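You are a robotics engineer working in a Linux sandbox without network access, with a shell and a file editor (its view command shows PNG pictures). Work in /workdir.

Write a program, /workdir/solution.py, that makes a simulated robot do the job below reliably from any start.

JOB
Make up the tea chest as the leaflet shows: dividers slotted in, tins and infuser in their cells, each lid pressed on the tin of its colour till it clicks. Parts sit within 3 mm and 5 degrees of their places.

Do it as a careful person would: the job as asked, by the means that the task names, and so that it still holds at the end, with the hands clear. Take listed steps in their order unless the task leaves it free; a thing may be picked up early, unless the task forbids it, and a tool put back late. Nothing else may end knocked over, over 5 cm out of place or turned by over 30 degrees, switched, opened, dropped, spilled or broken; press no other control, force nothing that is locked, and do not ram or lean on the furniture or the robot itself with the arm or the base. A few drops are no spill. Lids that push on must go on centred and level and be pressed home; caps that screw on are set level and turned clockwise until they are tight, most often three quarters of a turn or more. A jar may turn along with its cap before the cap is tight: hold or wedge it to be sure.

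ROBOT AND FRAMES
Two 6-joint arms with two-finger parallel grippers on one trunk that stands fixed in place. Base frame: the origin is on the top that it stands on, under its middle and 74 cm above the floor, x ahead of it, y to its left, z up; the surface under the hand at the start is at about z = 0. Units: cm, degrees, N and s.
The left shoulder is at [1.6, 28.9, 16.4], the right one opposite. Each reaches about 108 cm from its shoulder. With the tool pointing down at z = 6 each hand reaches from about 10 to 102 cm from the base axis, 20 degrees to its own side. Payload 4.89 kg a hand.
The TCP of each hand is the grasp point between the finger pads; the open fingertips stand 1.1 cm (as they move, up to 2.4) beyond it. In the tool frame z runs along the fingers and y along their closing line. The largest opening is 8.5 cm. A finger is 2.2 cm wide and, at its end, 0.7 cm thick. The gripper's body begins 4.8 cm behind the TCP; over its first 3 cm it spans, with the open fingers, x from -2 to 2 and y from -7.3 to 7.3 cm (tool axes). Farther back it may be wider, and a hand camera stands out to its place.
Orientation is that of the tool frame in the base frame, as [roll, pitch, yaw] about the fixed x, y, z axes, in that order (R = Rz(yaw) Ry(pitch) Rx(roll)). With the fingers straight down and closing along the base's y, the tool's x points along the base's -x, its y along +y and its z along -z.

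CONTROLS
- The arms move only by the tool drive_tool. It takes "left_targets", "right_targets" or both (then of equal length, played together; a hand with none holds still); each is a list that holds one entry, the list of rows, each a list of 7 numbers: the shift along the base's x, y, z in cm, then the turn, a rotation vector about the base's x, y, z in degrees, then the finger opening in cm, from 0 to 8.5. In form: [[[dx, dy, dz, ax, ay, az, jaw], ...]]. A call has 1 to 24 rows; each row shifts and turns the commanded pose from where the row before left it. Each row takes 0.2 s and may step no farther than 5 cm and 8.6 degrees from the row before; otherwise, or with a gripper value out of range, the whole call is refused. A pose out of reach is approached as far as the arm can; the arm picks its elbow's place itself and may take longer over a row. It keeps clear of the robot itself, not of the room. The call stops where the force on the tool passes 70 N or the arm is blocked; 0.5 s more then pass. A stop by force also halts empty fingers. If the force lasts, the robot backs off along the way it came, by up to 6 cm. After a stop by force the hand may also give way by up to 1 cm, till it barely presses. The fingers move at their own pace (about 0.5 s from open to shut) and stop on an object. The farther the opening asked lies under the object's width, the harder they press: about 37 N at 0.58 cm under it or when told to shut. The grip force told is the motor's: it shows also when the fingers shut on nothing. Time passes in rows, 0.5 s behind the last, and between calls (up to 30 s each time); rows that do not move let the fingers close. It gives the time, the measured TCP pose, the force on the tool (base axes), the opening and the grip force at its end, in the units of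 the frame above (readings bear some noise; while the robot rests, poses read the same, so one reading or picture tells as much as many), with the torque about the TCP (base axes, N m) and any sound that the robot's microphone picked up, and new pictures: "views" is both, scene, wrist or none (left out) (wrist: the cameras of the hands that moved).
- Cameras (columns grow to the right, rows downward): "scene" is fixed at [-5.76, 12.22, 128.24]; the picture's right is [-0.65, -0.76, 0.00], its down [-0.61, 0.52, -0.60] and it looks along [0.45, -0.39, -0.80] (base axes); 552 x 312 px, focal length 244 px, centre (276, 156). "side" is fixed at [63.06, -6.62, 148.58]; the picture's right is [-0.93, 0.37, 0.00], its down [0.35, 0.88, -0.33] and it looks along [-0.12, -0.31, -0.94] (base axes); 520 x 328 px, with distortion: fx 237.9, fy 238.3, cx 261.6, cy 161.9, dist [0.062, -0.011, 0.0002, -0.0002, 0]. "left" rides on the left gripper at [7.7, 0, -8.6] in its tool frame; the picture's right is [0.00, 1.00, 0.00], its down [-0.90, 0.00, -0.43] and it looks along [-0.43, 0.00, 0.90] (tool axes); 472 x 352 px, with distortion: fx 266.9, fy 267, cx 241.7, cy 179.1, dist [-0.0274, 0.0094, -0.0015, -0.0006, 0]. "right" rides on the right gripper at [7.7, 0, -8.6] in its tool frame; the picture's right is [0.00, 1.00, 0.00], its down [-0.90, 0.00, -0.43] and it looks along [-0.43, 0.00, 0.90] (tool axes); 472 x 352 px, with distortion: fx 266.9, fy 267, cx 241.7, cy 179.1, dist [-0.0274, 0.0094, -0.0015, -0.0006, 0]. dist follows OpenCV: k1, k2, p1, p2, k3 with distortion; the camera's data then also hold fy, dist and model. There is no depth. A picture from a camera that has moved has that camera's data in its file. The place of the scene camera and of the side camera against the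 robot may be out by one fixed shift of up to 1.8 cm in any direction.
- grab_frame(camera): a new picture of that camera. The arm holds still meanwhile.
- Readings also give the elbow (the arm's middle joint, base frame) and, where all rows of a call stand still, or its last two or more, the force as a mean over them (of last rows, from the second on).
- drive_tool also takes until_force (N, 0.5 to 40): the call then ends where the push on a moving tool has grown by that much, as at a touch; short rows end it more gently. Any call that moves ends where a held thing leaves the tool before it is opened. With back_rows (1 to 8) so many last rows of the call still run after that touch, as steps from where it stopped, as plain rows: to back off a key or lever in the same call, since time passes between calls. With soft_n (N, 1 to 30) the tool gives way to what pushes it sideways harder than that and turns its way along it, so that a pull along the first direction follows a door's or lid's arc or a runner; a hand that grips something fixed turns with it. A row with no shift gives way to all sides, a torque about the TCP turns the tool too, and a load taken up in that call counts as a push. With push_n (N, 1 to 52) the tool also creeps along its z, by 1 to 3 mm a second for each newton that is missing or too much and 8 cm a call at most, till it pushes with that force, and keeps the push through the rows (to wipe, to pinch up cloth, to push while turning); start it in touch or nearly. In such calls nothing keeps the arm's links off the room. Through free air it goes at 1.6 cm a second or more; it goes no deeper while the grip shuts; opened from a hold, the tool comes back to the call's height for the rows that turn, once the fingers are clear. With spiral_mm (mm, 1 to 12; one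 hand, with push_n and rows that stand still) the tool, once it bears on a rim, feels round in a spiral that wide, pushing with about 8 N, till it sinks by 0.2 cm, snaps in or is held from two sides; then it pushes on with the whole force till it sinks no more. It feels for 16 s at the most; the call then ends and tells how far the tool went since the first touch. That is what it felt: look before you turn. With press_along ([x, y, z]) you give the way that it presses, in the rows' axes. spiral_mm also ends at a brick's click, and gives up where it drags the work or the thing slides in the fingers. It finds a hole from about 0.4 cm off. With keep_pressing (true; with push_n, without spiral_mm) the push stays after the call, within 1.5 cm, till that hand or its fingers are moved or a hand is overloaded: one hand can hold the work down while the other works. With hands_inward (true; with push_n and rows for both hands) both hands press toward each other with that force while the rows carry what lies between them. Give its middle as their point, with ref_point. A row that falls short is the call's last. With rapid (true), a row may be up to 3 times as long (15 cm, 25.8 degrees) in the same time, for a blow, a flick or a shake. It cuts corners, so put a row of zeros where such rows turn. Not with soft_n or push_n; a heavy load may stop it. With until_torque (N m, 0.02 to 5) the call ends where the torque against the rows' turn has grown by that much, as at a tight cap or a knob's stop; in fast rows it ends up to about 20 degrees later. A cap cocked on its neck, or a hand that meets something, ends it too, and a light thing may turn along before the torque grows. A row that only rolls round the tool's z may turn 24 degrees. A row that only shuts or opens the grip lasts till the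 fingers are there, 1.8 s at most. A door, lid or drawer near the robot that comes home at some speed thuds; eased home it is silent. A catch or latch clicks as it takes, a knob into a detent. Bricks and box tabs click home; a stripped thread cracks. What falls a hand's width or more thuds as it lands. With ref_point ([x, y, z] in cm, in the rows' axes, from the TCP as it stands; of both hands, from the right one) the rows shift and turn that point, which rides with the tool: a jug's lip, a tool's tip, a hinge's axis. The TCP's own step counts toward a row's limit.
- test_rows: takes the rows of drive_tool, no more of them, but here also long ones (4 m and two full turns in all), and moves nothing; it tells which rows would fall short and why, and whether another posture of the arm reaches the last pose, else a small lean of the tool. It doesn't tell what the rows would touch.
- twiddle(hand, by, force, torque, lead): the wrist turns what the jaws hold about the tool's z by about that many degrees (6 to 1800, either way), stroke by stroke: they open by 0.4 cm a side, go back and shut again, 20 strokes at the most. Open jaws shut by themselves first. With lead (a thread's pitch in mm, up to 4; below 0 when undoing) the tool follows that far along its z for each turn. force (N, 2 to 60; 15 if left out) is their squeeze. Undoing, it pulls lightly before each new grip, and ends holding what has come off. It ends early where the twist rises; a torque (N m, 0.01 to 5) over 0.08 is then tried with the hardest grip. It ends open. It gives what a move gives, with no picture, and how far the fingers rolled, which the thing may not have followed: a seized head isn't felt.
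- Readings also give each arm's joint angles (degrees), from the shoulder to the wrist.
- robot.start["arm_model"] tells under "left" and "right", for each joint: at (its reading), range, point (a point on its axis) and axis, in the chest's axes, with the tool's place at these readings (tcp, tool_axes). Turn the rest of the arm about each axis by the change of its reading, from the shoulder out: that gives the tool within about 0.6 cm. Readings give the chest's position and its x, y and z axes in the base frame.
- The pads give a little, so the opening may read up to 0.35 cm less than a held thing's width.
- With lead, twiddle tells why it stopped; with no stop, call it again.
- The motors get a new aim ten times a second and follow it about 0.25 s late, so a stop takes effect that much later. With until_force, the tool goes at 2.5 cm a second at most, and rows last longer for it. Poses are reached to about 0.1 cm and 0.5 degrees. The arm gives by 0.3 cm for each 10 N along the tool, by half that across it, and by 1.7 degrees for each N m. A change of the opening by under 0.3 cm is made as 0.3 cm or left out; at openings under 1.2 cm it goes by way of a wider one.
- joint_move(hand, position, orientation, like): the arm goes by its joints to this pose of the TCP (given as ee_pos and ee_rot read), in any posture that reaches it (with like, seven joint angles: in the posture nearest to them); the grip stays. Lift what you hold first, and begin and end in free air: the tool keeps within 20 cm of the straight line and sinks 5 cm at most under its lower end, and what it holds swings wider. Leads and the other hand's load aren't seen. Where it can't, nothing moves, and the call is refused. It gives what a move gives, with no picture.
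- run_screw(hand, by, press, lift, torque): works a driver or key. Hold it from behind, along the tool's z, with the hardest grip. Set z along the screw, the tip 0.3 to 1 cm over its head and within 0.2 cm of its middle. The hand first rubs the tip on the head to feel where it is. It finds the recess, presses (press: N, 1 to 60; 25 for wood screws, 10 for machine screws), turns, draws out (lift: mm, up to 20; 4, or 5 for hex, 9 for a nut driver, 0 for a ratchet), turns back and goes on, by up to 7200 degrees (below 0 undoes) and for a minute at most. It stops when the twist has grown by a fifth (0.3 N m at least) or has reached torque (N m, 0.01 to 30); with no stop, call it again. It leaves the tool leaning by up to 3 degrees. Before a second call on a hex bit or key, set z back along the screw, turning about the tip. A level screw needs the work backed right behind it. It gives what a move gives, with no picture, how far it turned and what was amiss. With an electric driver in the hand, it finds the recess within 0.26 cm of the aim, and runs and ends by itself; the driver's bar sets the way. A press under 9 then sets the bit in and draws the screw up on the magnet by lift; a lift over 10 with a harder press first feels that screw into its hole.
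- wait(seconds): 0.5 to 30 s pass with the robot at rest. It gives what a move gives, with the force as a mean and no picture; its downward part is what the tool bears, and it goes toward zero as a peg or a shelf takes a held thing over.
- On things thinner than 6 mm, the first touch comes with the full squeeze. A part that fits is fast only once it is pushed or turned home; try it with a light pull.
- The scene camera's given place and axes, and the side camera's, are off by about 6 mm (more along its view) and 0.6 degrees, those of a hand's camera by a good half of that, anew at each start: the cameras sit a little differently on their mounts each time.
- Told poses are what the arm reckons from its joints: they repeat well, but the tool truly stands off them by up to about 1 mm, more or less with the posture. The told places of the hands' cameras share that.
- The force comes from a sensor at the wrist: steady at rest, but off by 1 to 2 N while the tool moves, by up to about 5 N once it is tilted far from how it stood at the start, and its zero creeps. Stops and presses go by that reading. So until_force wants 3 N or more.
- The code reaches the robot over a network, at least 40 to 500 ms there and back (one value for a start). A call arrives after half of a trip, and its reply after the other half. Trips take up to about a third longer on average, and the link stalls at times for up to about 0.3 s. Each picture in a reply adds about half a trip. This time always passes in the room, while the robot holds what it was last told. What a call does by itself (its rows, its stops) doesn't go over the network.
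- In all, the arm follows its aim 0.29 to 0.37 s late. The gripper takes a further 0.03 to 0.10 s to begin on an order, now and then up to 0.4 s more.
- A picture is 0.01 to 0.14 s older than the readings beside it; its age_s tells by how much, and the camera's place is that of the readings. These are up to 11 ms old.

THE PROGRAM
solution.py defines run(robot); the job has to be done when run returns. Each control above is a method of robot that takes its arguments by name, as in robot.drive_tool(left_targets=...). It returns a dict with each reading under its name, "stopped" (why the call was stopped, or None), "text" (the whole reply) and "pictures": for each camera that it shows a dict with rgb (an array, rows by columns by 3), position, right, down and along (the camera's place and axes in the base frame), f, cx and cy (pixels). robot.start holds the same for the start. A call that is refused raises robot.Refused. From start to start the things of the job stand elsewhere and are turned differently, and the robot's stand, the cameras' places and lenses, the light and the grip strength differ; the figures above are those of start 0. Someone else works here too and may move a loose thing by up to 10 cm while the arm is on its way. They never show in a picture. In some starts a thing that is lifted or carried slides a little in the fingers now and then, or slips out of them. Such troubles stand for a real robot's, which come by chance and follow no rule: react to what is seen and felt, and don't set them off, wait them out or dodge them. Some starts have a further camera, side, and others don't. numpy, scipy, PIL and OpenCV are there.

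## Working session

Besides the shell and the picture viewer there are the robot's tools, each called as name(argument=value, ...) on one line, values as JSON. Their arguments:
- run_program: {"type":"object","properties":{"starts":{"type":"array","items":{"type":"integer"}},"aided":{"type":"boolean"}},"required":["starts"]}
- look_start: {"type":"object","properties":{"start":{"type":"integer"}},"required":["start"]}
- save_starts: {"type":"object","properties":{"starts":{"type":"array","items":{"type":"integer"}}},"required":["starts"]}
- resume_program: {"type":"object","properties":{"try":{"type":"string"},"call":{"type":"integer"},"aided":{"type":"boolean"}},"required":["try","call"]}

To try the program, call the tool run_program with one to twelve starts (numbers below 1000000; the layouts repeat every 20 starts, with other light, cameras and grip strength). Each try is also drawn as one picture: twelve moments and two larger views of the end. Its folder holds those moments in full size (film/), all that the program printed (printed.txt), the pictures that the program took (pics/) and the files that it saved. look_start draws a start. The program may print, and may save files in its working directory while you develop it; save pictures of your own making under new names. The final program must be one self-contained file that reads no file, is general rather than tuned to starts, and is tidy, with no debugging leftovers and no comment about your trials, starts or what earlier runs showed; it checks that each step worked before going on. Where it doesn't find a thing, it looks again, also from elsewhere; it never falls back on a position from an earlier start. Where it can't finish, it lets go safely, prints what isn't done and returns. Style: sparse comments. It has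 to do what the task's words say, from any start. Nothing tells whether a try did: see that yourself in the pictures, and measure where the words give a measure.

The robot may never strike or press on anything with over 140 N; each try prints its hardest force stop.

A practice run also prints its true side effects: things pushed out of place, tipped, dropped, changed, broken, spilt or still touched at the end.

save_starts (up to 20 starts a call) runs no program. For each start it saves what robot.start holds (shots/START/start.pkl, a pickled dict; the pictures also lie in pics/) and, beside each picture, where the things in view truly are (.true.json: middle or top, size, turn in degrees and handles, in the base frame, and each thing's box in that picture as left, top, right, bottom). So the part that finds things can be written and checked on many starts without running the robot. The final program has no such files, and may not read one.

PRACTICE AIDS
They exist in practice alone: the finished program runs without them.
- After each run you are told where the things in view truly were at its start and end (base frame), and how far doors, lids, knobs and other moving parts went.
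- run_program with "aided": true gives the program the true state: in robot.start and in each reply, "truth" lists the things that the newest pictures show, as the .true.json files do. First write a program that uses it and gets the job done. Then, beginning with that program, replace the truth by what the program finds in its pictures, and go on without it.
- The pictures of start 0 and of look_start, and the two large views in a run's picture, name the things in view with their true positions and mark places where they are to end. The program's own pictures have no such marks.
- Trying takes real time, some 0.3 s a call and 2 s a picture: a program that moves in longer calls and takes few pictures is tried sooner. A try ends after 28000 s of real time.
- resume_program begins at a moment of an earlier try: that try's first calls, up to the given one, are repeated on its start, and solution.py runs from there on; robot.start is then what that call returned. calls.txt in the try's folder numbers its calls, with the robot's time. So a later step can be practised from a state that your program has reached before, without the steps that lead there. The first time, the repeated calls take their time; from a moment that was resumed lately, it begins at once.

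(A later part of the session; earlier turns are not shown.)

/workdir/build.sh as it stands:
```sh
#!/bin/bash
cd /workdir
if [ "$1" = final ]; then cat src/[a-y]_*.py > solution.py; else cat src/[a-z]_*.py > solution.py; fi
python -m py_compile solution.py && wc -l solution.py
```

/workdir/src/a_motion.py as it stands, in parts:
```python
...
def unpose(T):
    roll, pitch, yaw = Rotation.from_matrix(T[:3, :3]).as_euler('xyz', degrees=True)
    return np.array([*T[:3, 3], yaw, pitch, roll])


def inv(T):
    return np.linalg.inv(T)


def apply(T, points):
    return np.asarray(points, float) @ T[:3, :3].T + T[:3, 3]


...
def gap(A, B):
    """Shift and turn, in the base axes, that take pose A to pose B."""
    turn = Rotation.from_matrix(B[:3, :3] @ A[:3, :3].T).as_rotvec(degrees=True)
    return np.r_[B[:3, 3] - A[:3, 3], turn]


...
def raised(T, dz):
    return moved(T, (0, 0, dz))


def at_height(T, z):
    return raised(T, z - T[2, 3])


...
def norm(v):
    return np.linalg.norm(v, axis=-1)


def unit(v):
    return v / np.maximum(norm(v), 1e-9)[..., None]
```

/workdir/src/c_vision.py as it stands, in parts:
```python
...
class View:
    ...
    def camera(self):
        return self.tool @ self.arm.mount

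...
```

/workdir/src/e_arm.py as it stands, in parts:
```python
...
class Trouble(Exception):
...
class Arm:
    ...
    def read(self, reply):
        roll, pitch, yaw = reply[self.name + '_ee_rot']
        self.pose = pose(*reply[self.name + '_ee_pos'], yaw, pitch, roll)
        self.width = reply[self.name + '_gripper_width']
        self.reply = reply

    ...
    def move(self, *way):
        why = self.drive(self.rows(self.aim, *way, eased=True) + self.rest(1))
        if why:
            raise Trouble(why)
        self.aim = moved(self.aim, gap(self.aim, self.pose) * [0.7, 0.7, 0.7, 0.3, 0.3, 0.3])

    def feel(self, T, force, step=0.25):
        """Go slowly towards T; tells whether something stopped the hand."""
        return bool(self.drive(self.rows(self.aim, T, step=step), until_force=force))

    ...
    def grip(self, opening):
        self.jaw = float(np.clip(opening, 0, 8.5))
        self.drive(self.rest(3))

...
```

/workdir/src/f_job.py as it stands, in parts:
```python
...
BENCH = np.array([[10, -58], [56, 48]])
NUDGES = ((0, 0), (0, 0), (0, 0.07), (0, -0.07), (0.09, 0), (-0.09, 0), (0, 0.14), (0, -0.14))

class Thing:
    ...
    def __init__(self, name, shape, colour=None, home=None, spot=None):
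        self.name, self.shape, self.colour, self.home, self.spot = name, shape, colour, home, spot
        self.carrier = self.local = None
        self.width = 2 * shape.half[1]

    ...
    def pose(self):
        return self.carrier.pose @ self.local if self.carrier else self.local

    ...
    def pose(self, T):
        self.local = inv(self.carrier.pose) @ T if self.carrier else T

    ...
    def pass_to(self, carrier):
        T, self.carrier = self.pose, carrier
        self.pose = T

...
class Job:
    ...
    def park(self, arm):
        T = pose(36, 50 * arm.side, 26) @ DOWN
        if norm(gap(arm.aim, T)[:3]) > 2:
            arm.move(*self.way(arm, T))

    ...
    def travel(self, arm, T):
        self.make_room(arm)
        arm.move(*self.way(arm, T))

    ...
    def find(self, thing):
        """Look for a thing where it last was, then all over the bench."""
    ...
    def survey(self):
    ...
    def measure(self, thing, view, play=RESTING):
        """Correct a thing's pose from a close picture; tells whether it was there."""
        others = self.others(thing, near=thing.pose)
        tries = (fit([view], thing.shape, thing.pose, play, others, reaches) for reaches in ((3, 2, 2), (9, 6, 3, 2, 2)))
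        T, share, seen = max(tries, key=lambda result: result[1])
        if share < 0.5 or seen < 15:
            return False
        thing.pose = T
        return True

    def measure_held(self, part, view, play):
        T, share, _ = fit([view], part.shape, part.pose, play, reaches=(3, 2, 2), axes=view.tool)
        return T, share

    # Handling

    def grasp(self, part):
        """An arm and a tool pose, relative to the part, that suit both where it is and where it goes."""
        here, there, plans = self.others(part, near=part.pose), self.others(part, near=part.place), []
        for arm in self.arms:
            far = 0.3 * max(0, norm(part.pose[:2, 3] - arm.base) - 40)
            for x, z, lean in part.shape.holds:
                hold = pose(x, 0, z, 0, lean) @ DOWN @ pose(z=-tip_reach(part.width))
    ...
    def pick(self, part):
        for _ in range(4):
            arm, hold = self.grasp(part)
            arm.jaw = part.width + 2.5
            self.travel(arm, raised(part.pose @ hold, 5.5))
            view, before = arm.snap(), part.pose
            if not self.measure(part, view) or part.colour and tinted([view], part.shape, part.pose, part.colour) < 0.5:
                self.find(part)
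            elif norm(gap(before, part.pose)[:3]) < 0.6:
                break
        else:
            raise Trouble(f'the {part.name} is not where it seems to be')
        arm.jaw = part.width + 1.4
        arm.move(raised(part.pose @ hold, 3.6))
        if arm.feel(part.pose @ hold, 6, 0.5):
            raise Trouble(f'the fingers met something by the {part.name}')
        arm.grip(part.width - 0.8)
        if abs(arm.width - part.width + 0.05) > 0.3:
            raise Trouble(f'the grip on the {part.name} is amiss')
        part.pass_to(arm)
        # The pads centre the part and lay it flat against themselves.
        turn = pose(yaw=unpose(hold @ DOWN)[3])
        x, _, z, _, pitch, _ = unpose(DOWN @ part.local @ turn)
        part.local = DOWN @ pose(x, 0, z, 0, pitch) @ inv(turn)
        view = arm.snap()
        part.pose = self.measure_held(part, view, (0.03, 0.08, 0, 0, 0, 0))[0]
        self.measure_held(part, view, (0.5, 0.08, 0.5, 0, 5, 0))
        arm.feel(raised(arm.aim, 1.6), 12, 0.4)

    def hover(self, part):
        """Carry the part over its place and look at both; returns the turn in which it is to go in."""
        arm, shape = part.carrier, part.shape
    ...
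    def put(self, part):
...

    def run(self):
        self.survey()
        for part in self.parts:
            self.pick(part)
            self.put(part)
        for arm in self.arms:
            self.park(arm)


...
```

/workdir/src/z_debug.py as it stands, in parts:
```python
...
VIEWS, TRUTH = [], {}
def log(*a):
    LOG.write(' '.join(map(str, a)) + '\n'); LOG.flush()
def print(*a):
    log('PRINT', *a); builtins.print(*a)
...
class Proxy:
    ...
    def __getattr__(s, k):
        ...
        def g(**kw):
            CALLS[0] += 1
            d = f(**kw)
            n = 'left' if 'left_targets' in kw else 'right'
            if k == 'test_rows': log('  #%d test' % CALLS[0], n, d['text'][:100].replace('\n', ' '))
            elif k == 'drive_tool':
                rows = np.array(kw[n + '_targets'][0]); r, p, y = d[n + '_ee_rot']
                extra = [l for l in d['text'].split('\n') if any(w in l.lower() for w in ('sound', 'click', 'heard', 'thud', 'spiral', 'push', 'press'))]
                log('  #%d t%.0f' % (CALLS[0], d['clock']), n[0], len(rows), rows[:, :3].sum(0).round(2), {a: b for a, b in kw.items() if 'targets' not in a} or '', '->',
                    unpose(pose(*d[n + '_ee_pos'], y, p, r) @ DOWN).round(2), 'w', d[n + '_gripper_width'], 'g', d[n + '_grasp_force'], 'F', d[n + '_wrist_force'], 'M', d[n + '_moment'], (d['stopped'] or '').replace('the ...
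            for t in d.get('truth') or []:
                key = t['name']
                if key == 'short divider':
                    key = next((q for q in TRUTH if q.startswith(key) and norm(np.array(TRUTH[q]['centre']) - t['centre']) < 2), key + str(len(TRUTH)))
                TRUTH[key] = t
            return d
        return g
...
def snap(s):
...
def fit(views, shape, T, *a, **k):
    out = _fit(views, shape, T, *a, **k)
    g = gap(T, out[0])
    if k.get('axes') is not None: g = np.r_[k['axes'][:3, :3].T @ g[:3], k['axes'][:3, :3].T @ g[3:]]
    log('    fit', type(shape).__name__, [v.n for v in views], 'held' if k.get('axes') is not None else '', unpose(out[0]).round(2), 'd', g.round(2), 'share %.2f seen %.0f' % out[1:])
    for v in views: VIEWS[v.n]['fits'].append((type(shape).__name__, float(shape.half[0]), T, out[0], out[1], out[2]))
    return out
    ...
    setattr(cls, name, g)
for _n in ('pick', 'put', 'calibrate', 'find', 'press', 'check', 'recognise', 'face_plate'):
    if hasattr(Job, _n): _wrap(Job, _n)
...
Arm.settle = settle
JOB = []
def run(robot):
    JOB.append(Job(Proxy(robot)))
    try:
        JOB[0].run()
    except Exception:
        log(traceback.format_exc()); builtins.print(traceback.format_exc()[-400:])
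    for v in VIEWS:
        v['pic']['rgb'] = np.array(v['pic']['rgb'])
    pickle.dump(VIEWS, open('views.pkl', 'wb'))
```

```bash
cd /workdir; grep -v "fit .*\[0, 1, 2, 3" runs/013_start0/log.txt | sed -n '/FACE_PLATE/,$p' | cut -c1-210 | grep -v "views': 'wrist" | grep -v "test " | awk '/PICK red tin/{f=1} f||/PICK|PUT|fit|view|settled|FELT/' | head -120
```

```text
PICK long divider
  view 16
    fit Divider [16]  [ 43.63 -39.61   0.79  73.5    0.     0.  ] d [ 0.    0.03 -0.01  0.    0.   -0.07] share 0.91 seen 189
    fit Divider [16]  [ 43.64 -39.6    0.79  73.5    0.     0.  ] d [ 0.    0.04 -0.01  0.    0.   -0.07] share 0.91 seen 189
  view 17 ('truth-belief', array([-0.01, -0.11,  0.01]), 'tilt', 0, [0.8, 4.8])
    fit Divider [17] held [ 43.63 -39.62   0.78  73.43   0.     0.09] d [-0.03  0.03 -0.   -0.   -0.   -0.  ] share 0.89 seen 83
    fit Divider [17] held [ 43.63 -39.64   0.69  73.43   0.1    0.09] d [-0.05  0.    0.08  0.   -0.1  -0.  ] share 0.95 seen 80
PUT long divider
  view 18 ('truth-belief', array([ 0.07, -0.02, -0.  ]), 'tilt', 0, [6.3, 10.4])
    fit Divider [18] held [  36.4    -8.07    6.13 -179.67    2.24   -0.19] d [-0.22  0.01  0.1   0.   -2.14 -0.  ] share 0.79 seen 89
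    fit Chest [18]  [36.25 -8.09 -0.02  0.31  0.    0.  ] d [-0.02  0.02 -0.    0.    0.   -0.05] share 0.94 seen 274
    fit Chest [18]  [36.25 -8.09 -0.02  0.32  0.    0.  ] d [-0.02  0.02 -0.    0.    0.   -0.05] share 0.94 seen 274
    settled in 4 miss [[0.006, -0.013, -0.01], [0.006, -0.019, 0.022]] [-0.    0.1   0.02]
  view 19
    fit Divider [19]  [  36.3    -8.09    0.67 -179.68    0.      0.  ] d [ 0.06  0.   -0.11  0.    0.    0.01] share 0.98 seen 160
    fit Divider [19]  [  36.3    -8.09    0.67 -179.68    0.      0.  ] d [ 0.05  0.   -0.11  0.    0.    0.01] share 0.98 seen 160
PICK short divider
  view 20
    fit Divider [20]  [ 33.05 -36.55   0.79  73.5    0.     0.  ] d [-0.01  0.01 -0.01  0.    0.   -0.07] share 0.95 seen 104
    fit Divider [20]  [ 33.05 -36.55   0.79  73.51   0.     0.  ] d [-0.01  0.01 -0.01  0.    0.   -0.06] share 0.95 seen 104
  view 21 ('truth-belief', array([-0.01, -0.03,  0.01]), 'tilt', 0, [0.8, 4.8])
    fit Divider [21] held [ 33.14 -36.56   0.79  73.6   -0.     0.1 ] d [ 0.01  0.04  0.   -0.   -0.    0.  ] share 0.97 seen 21
    fit Divider [21] held [ 33.13 -36.62   0.74  73.6    0.29   0.1 ] d [-0.05  0.    0.06 -0.   -0.29 -0.  ] share 0.98 seen 21
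PUT short divider
  view 22 ('truth-belief', array([ 0.11,  0.02, -0.04]), 'tilt', 0, [6.3, 10.3])
    fit Divider [22] held [ 33.39  -7.99   6.32 -89.7    0.23   0.  ] d [-0.03  0.    0.03  0.   -0.23 -0.  ] share 0.95 seen 21
    fit Chest [22]  [36.24 -8.09 -0.02  0.1   0.    0.  ] d [-0.01 -0.01  0.    0.    0.   -0.22] share 0.81 seen 311
    fit Chest [22]  [36.24 -8.09 -0.02  0.1   0.    0.  ] d [-0.01 -0.01  0.    0.    0.   -0.22] share 0.81 seen 311
    settled in 2 miss [[-0.01, 0.024, -0.007], [-0.01, 0.024, -0.007]] [0. 0. 0.]
  view 23
    fit Divider [23]  [ 33.24  -8.1    0.89 -89.9    0.     0.  ] d [ 0.06  0.    0.11  0.    0.   -0.  ] share 0.98 seen 77
    fit Divider [23]  [ 33.24  -8.1    0.89 -89.9    0.     0.  ] d [ 0.06  0.    0.11  0.    0.   -0.  ] share 0.98 seen 77
PICK short divider
  view 24
    fit Divider [24]  [ 38.33 -38.11   0.8   73.48   0.     0.  ] d [-0.01  0.02 -0.01  0.    0.   -0.01] share 0.96 seen 105
    fit Divider [24]  [ 38.33 -38.11   0.8   73.48   0.     0.  ] d [-0.01  0.02 -0.01  0.    0.   -0.01] share 0.97 seen 105
  view 25 ('truth-belief', array([-0.  ,  0.01,  0.  ]), 'tilt', 0, [0.8, 4.8])
    fit Divider [25] held [ 38.34 -38.12   0.8   73.6    0.    -0.1 ] d [-0.    0.03  0.   -0.    0.    0.  ] share 0.97 seen 21
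    fit Divider [25] held [ 38.33 -38.15   0.77  73.6    0.19  -0.1 ] d [-0.03 -0.    0.02 -0.   -0.19  0.  ] share 0.97 seen 21
PUT short divider
  view 26 ('truth-belief', array([ 0.07, -0.05, -0.01]), 'tilt', 0, [6.2, 10.2])
    fit Divider [26] held [ 39.2   -8.01   6.17 -90.3    0.32  -0.3 ] d [-0.03  0.01  0.04 -0.   -0.12 -0.  ] share 0.94 seen 21
    fit Chest [26]  [36.25 -8.08 -0.02  0.1   0.    0.  ] d [0.02 0.01 0.01 0.   0.   0.  ] share 0.77 seen 299
    fit Chest [26]  [36.25 -8.08 -0.02  0.1   0.    0.  ] d [0.02 0.01 0.01 0.   0.   0.  ] share 0.76 seen 299
    settled in 2 miss [[-0.004, 0.019, -0.007], [-0.003, 0.019, -0.029]] [0.1 0.2 0. ]
  view 27
    fit Divider [27]  [ 39.33  -8.08   0.94 -89.82   0.     0.  ] d [0.02 0.   0.15 0.   0.   0.07] share 0.97 seen 72
    fit Divider [27]  [ 39.33  -8.08   0.93 -89.82   0.     0.  ] d [0.02 0.   0.15 0.   0.   0.08] share 0.97 seen 72
PICK red tin
  #125 t301 r 19 [ -3.36 -39.63  14.94]  -> [ 35.96 -50.01  25.92   0.    -0.1    0.1 ] w 3.49 g 0.0 F [0.0, 1.0, 0.1] M [-0.14, 0.0, 0.0]  
  #127 t306 l 19 [-12.16 -39.3  -11.96]  -> [23.88 10.46 14.    4.6   0.   -0.3 ] w 7.84 g 0.1 F [-0.3, 0.4, 0.5] M [-0.06, -0.04, -0.01]  
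  view 28
    fit Tin [28]  [23.93 10.58  2.    4.49  0.    0.  ] d [ 0.06 -0.01 -0.    0.    0.   -0.15] share 0.86 seen 125
    fit Tin [28]  [23.93 10.58  2.    4.5   0.    0.  ] d [ 0.06 -0.01 -0.    0.    0.   -0.14] share 0.86 seen 125
  #129 t309 l 5 [ 0.06  0.08 -1.89]  -> [23.95 10.55 12.12  4.6   0.1  -0.3 ] w 6.72 g 0.0 F [-0.2, 0.3, 1.1] M [-0.06, 0.0, 0.0]  
  #130 t312 l 8 [-0.01  0.02 -3.6 ] {'until_force': 6} -> [23.89 10.57  8.56  4.6   0.1  -0.3 ] w 6.72 g 0.1 F [-0.5, 0.8, 0.2] M [-0.12, -0.07, 0.0]  
  #131 t314 l 3 [0. 0. 0.]  -> [23.9  10.56  8.59  4.6   0.2  -0.2 ] w 5.29 g 36.2 F [-1.1, 1.3, 2.4] M [-0.13, -0.09, -0.03]  
  view 29 ('truth-belief', array([-0.05,  0.06,  0.05]), 'tilt', 0, [2.0, 9.5])
    fit Tin [29] held [23.95 10.53  2.    4.6   0.   -0.2 ] d [-0. -0.  0.  0. -0.  0.] share 0.72 seen 96
    fit Tin [29] held [24.03 10.54  1.99  4.6  -0.5  -0.2 ] d [-0.08  0.    0.01  0.   -0.5  -0.  ] share 0.73 seen 97
  #133 t317 l 4 [0.  0.  1.6] {'until_force': 12} -> [23.9  10.57 10.12  4.6   0.3  -0.1 ] w 5.29 g 36.1 F [-0.7, 0.2, -1.1] M [-0.03, -0.09, -0.02]  
PUT red tin
  #135 t323 l 24 [  6.22 -15.59   7.68]  -> [ 30.19  -4.93  17.76 -89.5    0.4   -0.1 ] w 5.29 g 36.6 F [-0.1, -0.4, -0.6] M [0.06, 0.0, -0.01]  
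  #136 t325 l 5 [ 0.    0.   -1.03]  -> [ 30.18  -4.91  16.78 -89.5    0.4   -0.1 ] w 5.29 g 36.1 F [-0.7, 0.0, -0.7] M [0.02, -0.09, 0.0]  
  view 30 ('truth-belief', array([-0.07,  0.03, -0.04]), 'tilt', 0, [10.2, 17.7])
    fit Tin [30] held [ 30.18  -5.02  10.2  -89.5   -0.77  -0.1 ] d [-0.1   0.02 -0.01  0.   -0.97  0.  ] share 0.67 seen 96
    fit Chest [30]  [36.34 -8.11 -0.02  0.39  0.    0.  ] d [ 0.09 -0.03 -0.    0.    0.    0.29] share 0.79 seen 296
    fit Chest [30]  [36.34 -8.12 -0.02  0.42  0.    0.  ] d [ 0.09 -0.03 -0.    0.    0.    0.31] share 0.79 seen 296
  #138 t328 l 5 [ 0.05 -0.12 -0.01]  -> [ 30.25  -4.99  16.77 -89.5    0.4   -0.1 ] w 5.29 g 35.9 F [-0.9, 0.9, -0.3] M [-0.1, -0.12, -0.01]  
  #139 t330 l 9 [-0.02 -0.05 -4.2 ] {'until_force': 5} -> [ 30.24  -5.1   12.61 -89.5    0.4   -0.1 ] w 5.29 g 36.1 F [-0.4, -0.2, 0.2] M [0.03, -0.04, 0.0]  
  #140 t333 l 6 [ 0.    0.   -0.85]  -> [ 30.24  -5.17  11.68 -89.7    0.3   -0.1 ] w 5.29 g 35.8 F [-0.4, 0.1, 0.2] M [-0.03, -0.04, -0.01]  
  #141 t335 l 6 [-0.    0.07  0.03]  -> [ 30.25  -5.08  11.75 -89.3    0.2   -0.  ] w 5.29 g 36.3 F [-0.9, 0.0, -0.5] M [-0.02, -0.11, 0.01]  
    settled in 2 miss [[-0.014, 0.017, -0.03], [-0.042, 0.017, -0.03]] [-0.   -0.   -0.31]
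  #142 t337 l 6 [ 0.   0.  -1.2] {'until_force': 4} -> [ 30.24  -5.05  10.51 -89.3    0.3    0.  ] w 5.29 g 36.7 F [-0.9, 0.4, -0.5] M [-0.08, -0.1, 0.01]  
  #143 t340 l 15 [ 0.    0.   -3.64] {'until_force': 12} -> [ 30.26  -5.08   7.4  -89.3    0.2   -0.1 ] w 5.29 g 36.4 F [-2.0, 2.1, 11.0] M [0.11, 0.09, -0.01]  
  #144 t343 l 3 [0. 0. 0.]  -> [ 30.26  -5.09   7.4  -89.3    0.2   -0.1 ] w 5.71 g 0.1 F [-0.3, -0.3, 0.6] M [0.04, -0.02, 0.0]  
  #145 t345 l 6 [0. 0. 6.]  -> [ 30.27  -5.07  12.93 -89.3    0.2   -0.1 ] w 5.71 g 0.1 F [-0.3, 0.6, 0.0] M [-0.08, -0.04, -0.03]  
  view 31
    fit Tin [31]  [ 30.29  -5.08   0.81 -89.01   0.     0.  ] d [0.07 0.02 0.03 0.   0.   0.6 ] share 0.87 seen 110
    fit Tin [31]  [ 30.29  -5.08   0.81 -89.     0.     0.  ] d [0.07 0.02 0.03 0.   0.   0.6 ] share 0.87 seen 110
PICK blue tin
  #148 t352 l 23 [ 1.78 26.34  1.1 ]  -> [32.   21.29 14.    4.9   0.1  -0.  ] w 7.8 g 0.1 F [-0.4, -0.3, 0.1] M [0.04, -0.06, 0.0]  
  view 32
    fit Tin [32]  [32.03 21.29  2.    4.8   0.    0.  ] d [-0.    0.   -0.01  0.    0.    0.07] share 0.89 seen 125
    fit Tin [32]  [32.03 21.29  2.    4.78  0.    0.  ] d [-0.    0.   -0.01  0.    0.    0.05] share 0.89 seen 125
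  #150 t356 l 5 [ 0.02  0.   -1.89]  -> [32.03 21.27 12.13  4.9   0.1  -0.  ] w 6.72 g 0.0 F [-0.5, 0.5, 1.0] M [-0.07, -0.03, 0.0]  
  #151 t358 l 8 [ 0.    0.02 -3.61] {'until_force': 6} -> [32.03 21.27  8.57  4.9   0.1  -0.  ] w 6.72 g 0.1 F [-0.7, -0.4, 0.6] M [0.03, -0.09, 0.01]  
  #152 t360 l 3 [0. 0. 0.]  -> [32.02 21.28  8.58  4.9   0.   -0.  ] w 5.29 g 35.7 F [-0.1, 0.4, 0.7] M [-0.07, 0.01, 0.01]  
  view 33 ('truth-belief', array([-0.03,  0.03,  0.05]), 'tilt', 0, [2.0, 9.5])
    fit Tin [33] held [32.07 21.28  2.    4.9   0.   -0.  ] d [-0.04  0.01  0.   -0.    0.   -0.  ] share 0.70 seen 97
    fit Tin [33] held [32.18 21.28  1.94  4.9  -0.32 -0.  ] d [-0.11 -0.    0.06  0.   -0.32  0.  ] share 0.72 seen 97
  #154 t363 l 4 [0.  0.  1.6] {'until_force': 12} -> [31.99 21.28 10.15  4.9   0.   -0.  ] w 5.29 g 36.1 F [-0.5, 0.3, -1.6] M [-0.06, -0.05, -0.01]  
PUT blue tin
  #156 t366 l 23 [  4.24 -26.36   6.65]  -> [32.   21.27 17.83  4.9   0.1   0.2 ] w 4.52 g 0.1 F [0.2, 0.3, -0.1] M [-0.03, 0.05, 0.0] stopped in row 7 (left hand): the held thing left the tool; the commanded p
Traceback (most recent call last):
  File "solution.py", line 1009, in run
    JOB[0].run()
    ~~~~~~~~~~^^
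  File "solution.py", line 931, in run
    self.put(part)
    ~~~~~~~~^^^^^^
  File "solution.py", line 995, in g
    return f(s, *a, **k)
  File "solution.py", line 888, in put
    turn = self.hover(part)
  File "solution.py", line 876, in hover
    self.travel(arm, aside)
    ~~~~~~~~~~~^^^^^^^^^^^^
  File "solution.py", line 693, in travel
    arm.move(*self.way(arm, T))
    ~~~~~~~~^^^^^^^^^^^^^^^^^^^
  File "solution.py", line 558, in move
    raise Trouble(why)
<run_path>.Trouble: stopped in row 7 (left hand): the held thing left the tool; the commanded pose is now the measured one
```

```bash
cd /workdir; python - <<'E'
s=open('src/f_job.py').read()
a=s.index("    def measure_held("); b=s.index("    # Handling")
s=s[:a]+'''    def apparent_shift(self, part, view):
        """How far the held part shows off its believed pose, across the line of sight."""
        sight = unit(apply(inv(view.tool), part.pose[:3, 3] - view.camera[:3, 3] + view.tool[:3, 3]))
        axes = view.tool @ pose(pitch=math.degrees(math.atan2(sight[0], sight[2])))
        tries = (fit([view], part.shape, part.pose, (0.5, 0.03, 0, 0, 0, 0), (), reaches, axes) for reaches in REACHES)
        T, share, _ = max(tries, key=lambda result: result[1])
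        return gap(part.pose, T)[:3] @ axes[:3, 0], share

    def slid(self, part, view):
        shift, share = self.apparent_shift(part, view)
        return abs(shift - part.looks[0]) > 2 * part.shape.tolerance or share < part.looks[1] - 0.2

    def follow_slide(self, part, view):
        arm, shape = part.carrier, part.shape
        play = (0.5, 0.03, 0.7, 0, 8, 0)
        if isinstance(shape, Divider):
            # Seen edge on, a divider doesn't show its tilt: it is levelled on the board, beside its slot.
            rest = max((part.origin @ pose(0, s * 1.2) for s in (-1, 1)), key=lambda T: -norm(T[:2, 3] - self.chest.pose[:2, 3]))
            T = at_height(rest, BOARD) @ inv(part.local)
            self.travel(arm, raised(T, 4))
            if not arm.feel(raised(T, -3), 18):
                raise Trouble(f'the {part.name} is not in the hand as it was')
            x, y, _, yaw, _, _ = unpose(part.pose)
            part.pose = pose(x, y, BOARD, yaw)
            arm.move(raised(arm.aim, 1))
            view, play = arm.snap(), (0.7, 0.05, 0, 0, 0, 0)
        starts = [part.pose @ pose(z=dz) for dz in (0, -0.5, -1)] if play[2] else [part.pose]
        axes = view.tool if play[2] else part.pose
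        tries = (fit([view], shape, T, play, (), reaches, axes) for T in starts for reaches in REACHES)
        part.pose = max(tries, key=lambda result: result[1])[0]
        part.looks = self.apparent_shift(part, view)

'''+s[b:]
s=s.replace("for reaches in ((3, 2, 2), (9, 6, 3, 2, 2)))","for reaches in REACHES)")
s=s.replace("NUDGES = ","BOARD = 2.0\nREACHES = ((3, 2, 2), (10, 6, 3, 2, 2))\nNUDGES = ")
s=s.replace("""        part.pose = self.measure_held(part, view, (0.03, 0.08, 0, 0, 0, 0))[0]
        self.measure_held(part, view, (0.5, 0.08, 0.5, 0, 5, 0))
""","""        part.pose = fit([view], part.shape, part.pose, (0, 0.08, 0, 0, 0, 0), (), REACHES[0], view.tool)[0]
        part.looks = self.apparent_shift(part, view)
""")
s=s.replace("        part.pass_to(arm)\n","        part.origin = part.pose\n        part.pass_to(arm)\n")
s=s.replace("self.carrier = self.local = None","self.carrier = self.local = self.origin = self.looks = None")
s=s.replace("""        self.measure_held(part, view, (0.5, 0.08, 0.5, 0, 5, 0))
        if not self.measure(part.home""","""        if self.slid(part, view):
            self.follow_slide(part, view)
            if isinstance(shape, Divider):
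                return None
        if not self.measure(part.home""")
s=s.replace("""        arm.feel(raised(arm.aim, 1.6), 12, 0.4)
""","""        arm.feel(raised(arm.aim, 1.6), 12, 0.4)
        if abs(arm.width - part.width) > 0.4:
            raise Trouble(f'the {part.name} slipped out')
""")
a=s.index("    def run(self):")
s=s[:a]+'''    def recover(self, part):
        """After a mishap: clear the hands, and look for what is no longer where it was thought to be."""
        for arm in self.arms:
            if part.carrier is arm:
                arm.grip(arm.jaw)
                if abs(arm.width - part.width) < 0.4:
                    continue
                part.pass_to(None)
                part.pose = pose(*part.pose[:2, 3], part.origin[2, 3], unpose(part.pose)[3])
            if arm.aim[2, 3] < 20:
                arm.grip(max(arm.jaw, part.width + 1))
                arm.move(raised(arm.aim, 7))
        if not part.carrier:
            self.find(part)

    def install(self, part):
        for attempt in range(6):
            try:
                if attempt:
                    self.recover(part)
                if not part.carrier:
                    self.pick(part)
                return self.put(part)
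            except Trouble as why:
                print(f'{part.name}: {why}')
                if 'to be seen' in str(why):
                    break
        raise Trouble(f'the {part.name} could not be put in its place')

    def run(self):
        self.survey()
        for part in self.parts:
            self.install(part)
        for arm in self.arms:
            self.park(arm)


def run(robot):
    Job(robot).run()
'''
open('src/f_job.py','w').write(s)
s=open('src/z_debug.py').read()
s=s.replace("'recognise', 'face_plate')","'recognise', 'face_plate', 'follow_slide', 'recover')")
s=s.replace("                TRUTH[key] = t\n","                if t['tilt'] > 3 and TRUTH.get(key) != t: log('    TILTED', t)\n                TRUTH[key] = t\n")
s=s.replace("JOB = []","""_shift = Job.apparent_shift
def shift(s, p, v):
    r = _shift(s, p, v); log('    APPARENT', p.name, np.round(r, 2)); return r
Job.apparent_shift = shift
JOB = []""")
s=s.replace("log(traceback.format_exc()); builtins.print(traceback.format_exc()[-400:])","log(traceback.format_exc()); builtins.print(traceback.format_exc()[-120:])")
s=s.replace("    pickle.dump(VIEWS","    log('CPU', time.process_time())\n    pickle.dump(VIEWS")
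open('src/z_debug.py','w').write(s)
E
./build.sh
```

```text
1084 solution.py
```

run_program(starts=[0,1,4,5,9,15], aided=true)

```text
start 0: the program ran to its end; ended at 856 s after 397 calls; force stops 0; side effects: none; picture: runs/014_start0/film.png
truly, at the start (base frame, cm): wooden tea chest middle [36.3, -8.1, 2.4], turned 0.0 degrees; long divider middle [43.6, -39.7, 2.8], turned -106.0 degrees; short divider middle [33.1, -36.6, 2.8], turned -106.0 degrees; short divider middle [38.3, -38.1, 2.8], turned -106.0 degrees; red tea tin middle [23.9, 10.6, 5.8], turned -85.0 degrees; blue tea tin middle [32.0, 21.3, 5.8], turned -85.0 degrees; green tea tin middle [41.8, 12.1, 5.8], turned -85.0 degrees; yellow tea tin middle [32.8, 11.3, 5.8], turned -85.0 degrees; purple tea tin middle [23.0, 20.6, 5.8], turned -85.0 degrees; tea infuser middle [41.0, 22.1, 5.5], turned -85.0 degrees; red tin lid middle [26.0, -42.3, 2.8], turned -106.0 degrees; blue tin lid middle [23.4, -29.7, 2.8], turned -106.0 degrees; green tin lid middle [30.2, -27.9, 2.8], turned -106.0 degrees; yellow tin lid middle [21.3, -37.0, 2.8], turned -106.0 degrees; purple tin lid middle [28.1, -35.1, 2.8], turned -106.0 degrees; tea chest leaflet middle [64.6, -1.5, 13.3], turned -92.0 degrees
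truly, at the end (base frame, cm): wooden tea chest middle [36.3, -8.1, 2.4], turned 0.0 degrees; long divider middle [36.3, -8.1, 2.8], turned 0.0 degrees; short divider middle [33.3, -8.1, 2.8], turned 90.0 degrees; short divider middle [39.4, -8.1, 2.8], turned 90.0 degrees; red tea tin middle [30.3, -5.0, 4.6], turned -180.0 degrees; blue tea tin middle [36.3, -5.1, 4.6], turned -90.0 degrees; green tea tin middle [42.5, -4.9, 4.6], turned -89.0 degrees; yellow tea tin middle [30.3, -11.1, 4.6], turned -179.0 degrees; purple tea tin middle [42.4, -11.1, 4.6], turned -180.0 degrees; tea infuser middle [36.3, -11.2, 4.3], turned -116.0 degrees; red tin lid middle [30.3, -5.0, 8.2], turned -46.0 degrees; blue tin lid middle [36.3, -5.1, 8.2], turned -75.0 degrees; green tin lid middle [42.5, -4.9, 8.2], turned -75.0 degrees; yellow tin lid middle [30.3, -11.1, 8.2], turned -74.0 degrees; purple tin lid middle [42.4, -11.1, 8.2], turned -61.0 degrees; divider board middle [33.1, -36.6, 1.0], turned -106.0 degrees
blue tin: stopped in row 5 (left hand): the held thing left the tool; the commanded pose is now the measured one

start 1: the program ran to its end; ended at 818 s after 390 calls; force stops 0; side effects: none; picture: runs/014_start1/film.png
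truly, at the start (base frame, cm): wooden tea chest middle [32.5, -13.4, 2.4], turned 17.0 degrees; long divider middle [42.7, -38.6, 2.8], turned -85.0 degrees; short divider middle [31.7, -39.5, 2.8], turned -85.0 degrees; short divider middle [37.2, -39.0, 2.8], turned -85.0 degrees; red tea tin middle [23.2, 11.0, 5.8], turned -109.0 degrees; blue tea tin middle [34.9, 17.5, 5.8], turned -109.0 degrees; green tea tin middle [40.2, 5.2, 5.8], turned -109.0 degrees; yellow tea tin middle [31.7, 8.1, 5.8], turned -109.0 degrees; purple tea tin middle [26.4, 20.4, 5.8], turned -109.0 degrees; tea infuser middle [43.4, 14.7, 5.5], turned -109.0 degrees; red tin lid middle [27.1, -47.4, 2.8], turned -85.0 degrees; blue tin lid middle [20.2, -36.6, 2.8], turned -85.0 degrees; green tin lid middle [25.9, -32.4, 2.8], turned -85.0 degrees; yellow tin lid middle [20.8, -44.2, 2.8], turned -85.0 degrees; purple tin lid middle [26.5, -39.9, 2.8], turned -85.0 degrees; divider board middle [31.7, -39.5, 1.0], turned -85.0 degrees
truly, at the end (base frame, cm): wooden tea chest middle [32.5, -13.4, 2.4], turned 17.0 degrees; long divider middle [32.5, -13.4, 2.8], turned 17.0 degrees; short divider middle [29.6, -14.4, 2.8], turned 107.0 degrees; short divider middle [35.5, -12.6, 2.8], turned 107.0 degrees; red tea tin middle [25.8, -12.3, 4.6], turned -73.0 degrees; blue tea tin middle [31.5, -10.5, 4.6], turned -72.0 degrees; green tea tin middle [37.6, -8.8, 4.6], turned -73.0 degrees; yellow tea tin middle [27.5, -18.2, 4.6], turned -163.0 degrees; purple tea tin middle [39.1, -14.5, 4.6], turned -163.0 degrees; tea infuser middle [33.3, -16.3, 4.3], turned -122.0 degrees; red tin lid middle [25.8, -12.3, 8.2], turned -11.0 degrees; blue tin lid middle [31.5, -10.5, 8.2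], turned -68.0 degrees; green tin lid middle [37.6, -8.8, 8.2], turned -43.0 degrees; yellow tin lid middle [27.5, -18.2, 8.2], turned -54.0 degrees; purple tin lid middle [39.1, -14.5, 8.2], turned -25.0 degrees; divider board middle [31.7, -39.5, 1.0], turned -85.0 degrees

start 4: the program ran to its end; ended at 479 s after 252 calls; force stops 0; side effects: tin lid blue is still touched; picture: runs/014_start4/film.png
truly, at the start (base frame, cm): wooden tea chest middle [31.6, 0.2, 2.4], turned -86.0 degrees; long divider middle [43.3, -24.6, 2.8], turned -93.0 degrees; short divider middle [32.3, -24.1, 2.8], turned -93.0 degrees; short divider middle [37.8, -24.3, 2.8], turned -93.0 degrees; red tea tin middle [24.2, 25.4, 5.8], turned -96.0 degrees; blue tea tin middle [34.2, 34.4, 5.8], turned -96.0 degrees; green tea tin middle [42.1, 23.5, 5.8], turned -96.0 degrees; yellow tea tin middle [33.2, 24.4, 5.8], turned -96.0 degrees; purple tea tin middle [25.3, 35.3, 5.8], turned -96.0 degrees; tea infuser middle [43.2, 33.4, 5.5], turned -96.0 degrees; red tin lid middle [26.8, -31.4, 2.8], turned -93.0 degrees; blue tin lid middle [21.3, -19.8, 2.8], turned -93.0 degrees; green tin lid middle [27.4, -16.4, 2.8], turned -93.0 degrees; yellow tin lid middle [20.9, -27.4, 2.8], turned -93.0 degrees; purple tin lid middle [27.1, -23.9, 2.8], turned -93.0 degrees; tea chest leaflet middle [62.6, -12.0, 13.3], turned -103.0 degrees
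truly, at the end (base frame, cm): wooden tea chest middle [31.6, 0.2, 2.4], turned -86.0 degrees; long divider middle [31.6, 0.2, 2.8], turned -86.0 degrees; short divider middle [31.4, 3.2, 2.8], turned -176.0 degrees; short divider middle [31.8, -2.8, 2.8], turned -176.0 degrees; red tea tin middle [34.2, 6.5, 4.6], turned -176.0 degrees; blue tea tin middle [34.7, 0.4, 4.6], turned -176.0 degrees; green tea tin middle [35.1, -5.6, 4.6], turned -175.0 degrees; yellow tea tin middle [33.2, 24.4, 5.8], turned -96.0 degrees; purple tea tin middle [25.3, 35.3, 5.8], turned -96.0 degrees; tea infuser middle [43.2, 33.4, 5.5], turned -96.0 degrees; red tin lid middle [34.2, 6.5, 8.2], turned -30.0 degrees; blue tin lid middle [34.7, 0.4, 8.3], turned -88.0 degrees; green tin lid middle [27.4, -16.4, 2.8], turned -93.0 degrees; yellow tin lid middle [20.9, -27.4, 2.8], turned -93.0 degrees; purple tin lid middle [27.1, -23.9, 2.8], turned -93.0 degrees; divider board middle [32.3, -24.1, 1.0], turned -93.0 degrees
red tin: stopped in row 7 (left hand): the held thing left the tool; the commanded pose is now the measured one
/tools/robot_link.py", line 53, in _answer
Refused: 42 is not a number from 0.5 to 40

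start 5: the program ran to its end; ended at 1265 s after 531 calls; force stops 0; side effects: chest long is still touched; picture: runs/014_start5/film.png
truly, at the start (base frame, cm): wooden tea chest middle [32.2, -7.0, 2.4], turned 110.0 degrees; long divider middle [43.0, -37.7, 2.8], turned -100.0 degrees; short divider middle [32.2, -35.8, 2.8], turned -100.0 degrees; short divider middle [37.6, -36.7, 2.8], turned -100.0 degrees; red tea tin middle [25.8, 15.8, 5.8], turned -74.0 degrees; blue tea tin middle [31.7, 27.9, 5.8], turned -74.0 degrees; green tea tin middle [43.1, 20.8, 5.8], turned -74.0 degrees; yellow tea tin middle [34.5, 18.3, 5.8], turned -74.0 degrees; purple tea tin middle [23.0, 25.4, 5.8], turned -74.0 degrees; tea infuser middle [40.3, 30.4, 5.5], turned -74.0 degrees; red tin lid middle [25.8, -42.2, 2.8], turned -100.0 degrees; blue tin lid middle [21.8, -30.1, 2.8], turned -100.0 degrees; green tin lid middle [28.4, -27.5, 2.8], turned -100.0 degrees; yellow tin lid middle [20.5, -37.5, 2.8], turned -100.0 degrees; purple tin lid middle [27.1, -34.8, 2.8], turned -100.0 degrees; tea chest leaflet middle [66.3, -8.8, 13.3], turned -92.0 degrees
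truly, at the end (base frame, cm): wooden tea chest middle [32.2, -7.0, 2.4], turned 110.0 degrees; long divider middle [32.0, -6.9, 6.9], turned 110.0 degrees; short divider middle [32.2, -35.8, 2.8], turned -100.0 degrees; short divider middle [37.6, -36.7, 2.8], turned -100.0 degrees; red tea tin middle [25.8, 15.8, 5.8], turned -74.0 degrees; blue tea tin middle [31.7, 27.9, 5.8], turned -74.0 degrees; green tea tin middle [43.1, 20.8, 5.8], turned -74.0 degrees; yellow tea tin middle [34.5, 18.3, 5.8], turned -74.0 degrees; purple tea tin middle [23.0, 25.4, 5.8], turned -74.0 degrees; tea infuser middle [40.3, 30.4, 5.5], turned -74.0 degrees; red tin lid middle [25.8, -42.2, 2.8], turned -100.0 degrees; blue tin lid middle [21.8, -30.1, 2.8], turned -100.0 degrees; green tin lid middle [28.4, -27.5, 2.8], turned -100.0 degrees; yellow tin lid middle [20.5, -37.5, 2.8], turned -100.0 degrees; purple tin lid middle [27.1, -34.8, 2.8], turned -100.0 degrees; tea tin board middle [33.1, 23.1, 1.0], turned -74.0 degrees
long divider: the long divider does not go in
long divider: the long divider does not go in
long divider: the long divider does not go in
long divider: the long divider does not go in
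long divider: the long divider does not go in
long divider: the long divider does not go in
le(f'the {part.name} could not be put in its place')
<run_path>.Trouble: the long divider could not be put in its place

start 9: the program ran to its end; ended at 450 s after 221 calls; force stops 0; side effects: tin lid red is still touched; picture: runs/014_start9/film.png
truly, at the start (base frame, cm): wooden tea chest middle [38.3, 1.0, 2.4], turned 110.0 degrees; long divider middle [43.2, -28.8, 2.8], turned -92.0 degrees; short divider middle [32.2, -28.5, 2.8], turned -92.0 degrees; short divider middle [37.7, -28.6, 2.8], turned -92.0 degrees; red tea tin middle [24.6, 22.3, 5.8], turned -78.0 degrees; blue tea tin middle [31.3, 34.0, 5.8], turned -78.0 degrees; green tea tin middle [42.2, 26.2, 5.8], turned -78.0 degrees; yellow tea tin middle [33.4, 24.2, 5.8], turned -78.0 degrees; purple tea tin middle [22.5, 32.1, 5.8], turned -78.0 degrees; tea infuser middle [40.1, 35.9, 5.5], turned -78.0 degrees; red tin lid middle [26.8, -35.8, 2.8], turned -92.0 degrees; blue tin lid middle [21.2, -24.3, 2.8], turned -92.0 degrees; green tin lid middle [27.3, -20.8, 2.8], turned -92.0 degrees; yellow tin lid middle [20.9, -31.9, 2.8], turned -92.0 degrees; purple tin lid middle [27.0, -28.3, 2.8], turned -92.0 degrees; tea chest leaflet middle [63.5, -10.2, 13.3], turned -80.0 degrees
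truly, at the end (base frame, cm): wooden tea chest middle [38.3, 1.0, 2.4], turned 110.0 degrees; long divider middle [38.3, 1.0, 2.8], turned -70.0 degrees; short divider middle [37.3, 3.9, 2.8], turned -160.0 degrees; short divider middle [39.4, -1.9, 2.8], turned -160.0 degrees; red tea tin middle [37.6, -5.9, 4.6], turned -159.0 degrees; blue tea tin middle [35.4, -0.1, 4.6], turned -159.0 degrees; green tea tin middle [33.3, 5.7, 4.6], turned -159.0 degrees; yellow tea tin middle [33.4, 24.2, 5.8], turned -78.0 degrees; purple tea tin middle [22.5, 32.1, 5.8], turned -78.0 degrees; tea infuser middle [40.1, 35.9, 5.5], turned -78.0 degrees; red tin lid middle [37.6, -5.9, 8.3], turned -40.0 degrees; blue tin lid middle [21.2, -24.3, 2.8], turned -92.0 degrees; green tin lid middle [27.3, -20.8, 2.8], turned -92.0 degrees; yellow tin lid middle [20.9, -31.9, 2.8], turned -92.0 degrees; purple tin lid middle [27.0, -28.3, 2.8], turned -92.0 degrees; divider board middle [32.2, -28.5, 1.0], turned -92.0 degrees
/tools/robot_link.py", line 53, in _answer
Refused: 42 is not a number from 0.5 to 40

start 15: the program ran to its end; ended at 480 s after 230 calls; force stops 0; side effects: tin lid blue is still touched; picture: runs/014_start15/film.png
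truly, at the start (base frame, cm): wooden tea chest middle [27.0, -0.5, 2.4], turned -18.0 degrees; long divider middle [37.9, -24.6, 2.8], turned -82.0 degrees; short divider middle [27.0, -26.1, 2.8], turned -82.0 degrees; short divider middle [32.5, -25.3, 2.8], turned -82.0 degrees; red tea tin middle [18.3, 23.4, 5.8], turned -101.0 degrees; blue tea tin middle [29.1, 31.5, 5.8], turned -101.0 degrees; green tea tin middle [36.0, 20.0, 5.8], turned -101.0 degrees; yellow tea tin middle [27.2, 21.7, 5.8], turned -101.0 degrees; purple tea tin middle [20.2, 33.3, 5.8], turned -101.0 degrees; tea infuser middle [37.9, 29.8, 5.5], turned -101.0 degrees; red tin lid middle [22.9, -34.3, 2.8], turned -82.0 degrees; blue tin lid middle [15.4, -23.9, 2.8], turned -82.0 degrees; green tin lid middle [20.8, -19.4, 2.8], turned -82.0 degrees; yellow tin lid middle [16.5, -31.4, 2.8], turned -82.0 degrees; purple tin lid middle [21.9, -26.8, 2.8], turned -82.0 degrees; tea chest leaflet middle [55.8, 1.3, 13.3], turned -90.0 degrees
truly, at the end (base frame, cm): wooden tea chest middle [27.0, -0.5, 2.4], turned -18.0 degrees; long divider middle [27.0, -0.5, 2.8], turned -18.0 degrees; short divider middle [29.9, -1.4, 2.8], turned 72.0 degrees; short divider middle [24.1, 0.4, 2.8], turned 72.0 degrees; red tea tin middle [22.2, 4.3, 4.6], turned -18.0 degrees; blue tea tin middle [27.8, 2.5, 4.6], turned -108.0 degrees; green tea tin middle [33.7, 0.5, 4.6], turned -108.0 degrees; yellow tea tin middle [27.2, 21.7, 5.8], turned -101.0 degrees; tea infuser middle [37.9, 29.8, 5.5], turned -101.0 degrees; red tin lid middle [22.2, 4.3, 8.2], turned -41.0 degrees; blue tin lid middle [27.9, 2.5, 8.3], turned -88.0 degrees; green tin lid middle [20.8, -19.4, 2.8], turned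 -82.0 degrees; yellow tin lid middle [16.5, -31.4, 2.8], turned -82.0 degrees; purple tin lid middle [21.9, -26.8, 2.8], turned -82.0 degrees; tea tin board middle [28.1, 26.6, 1.0], turned -101.0 degrees; tea chest leaflet middle [55.8, 1.3, 13.3], turned -90.0 degrees
/tools/robot_link.py", line 53, in _answer
Refused: 42 is not a number from 0.5 to 40
```

```bash
cd /workdir && ls && wc -l src/* && ls runs | tail -20
```

```text
__pycache__
build.sh
collect.py
dev.py
dev0.py
explore1.py
mounts.pkl
pics
runs
shots
show.py
show_layouts.py
solution.py
src
start0
t1.py
t2.py
t3.py
t4.py
t5.py
t6.py
t7.py
v
   69 src/a_motion.py
  164 src/b_shapes.py
  151 src/c_vision.py
   95 src/d_detect.py
  119 src/e_arm.py
  403 src/f_job.py
   83 src/z_debug.py
 1084 total
005_start4
005_start5
005_start9
006_start0
006_start13
006_start5
006_start9
007_start0
008_start0
009_start0
010_start0
011_start0
012_start0
013_start0
014_start0
014_start1
014_start15
014_start4
014_start5
014_start9
```

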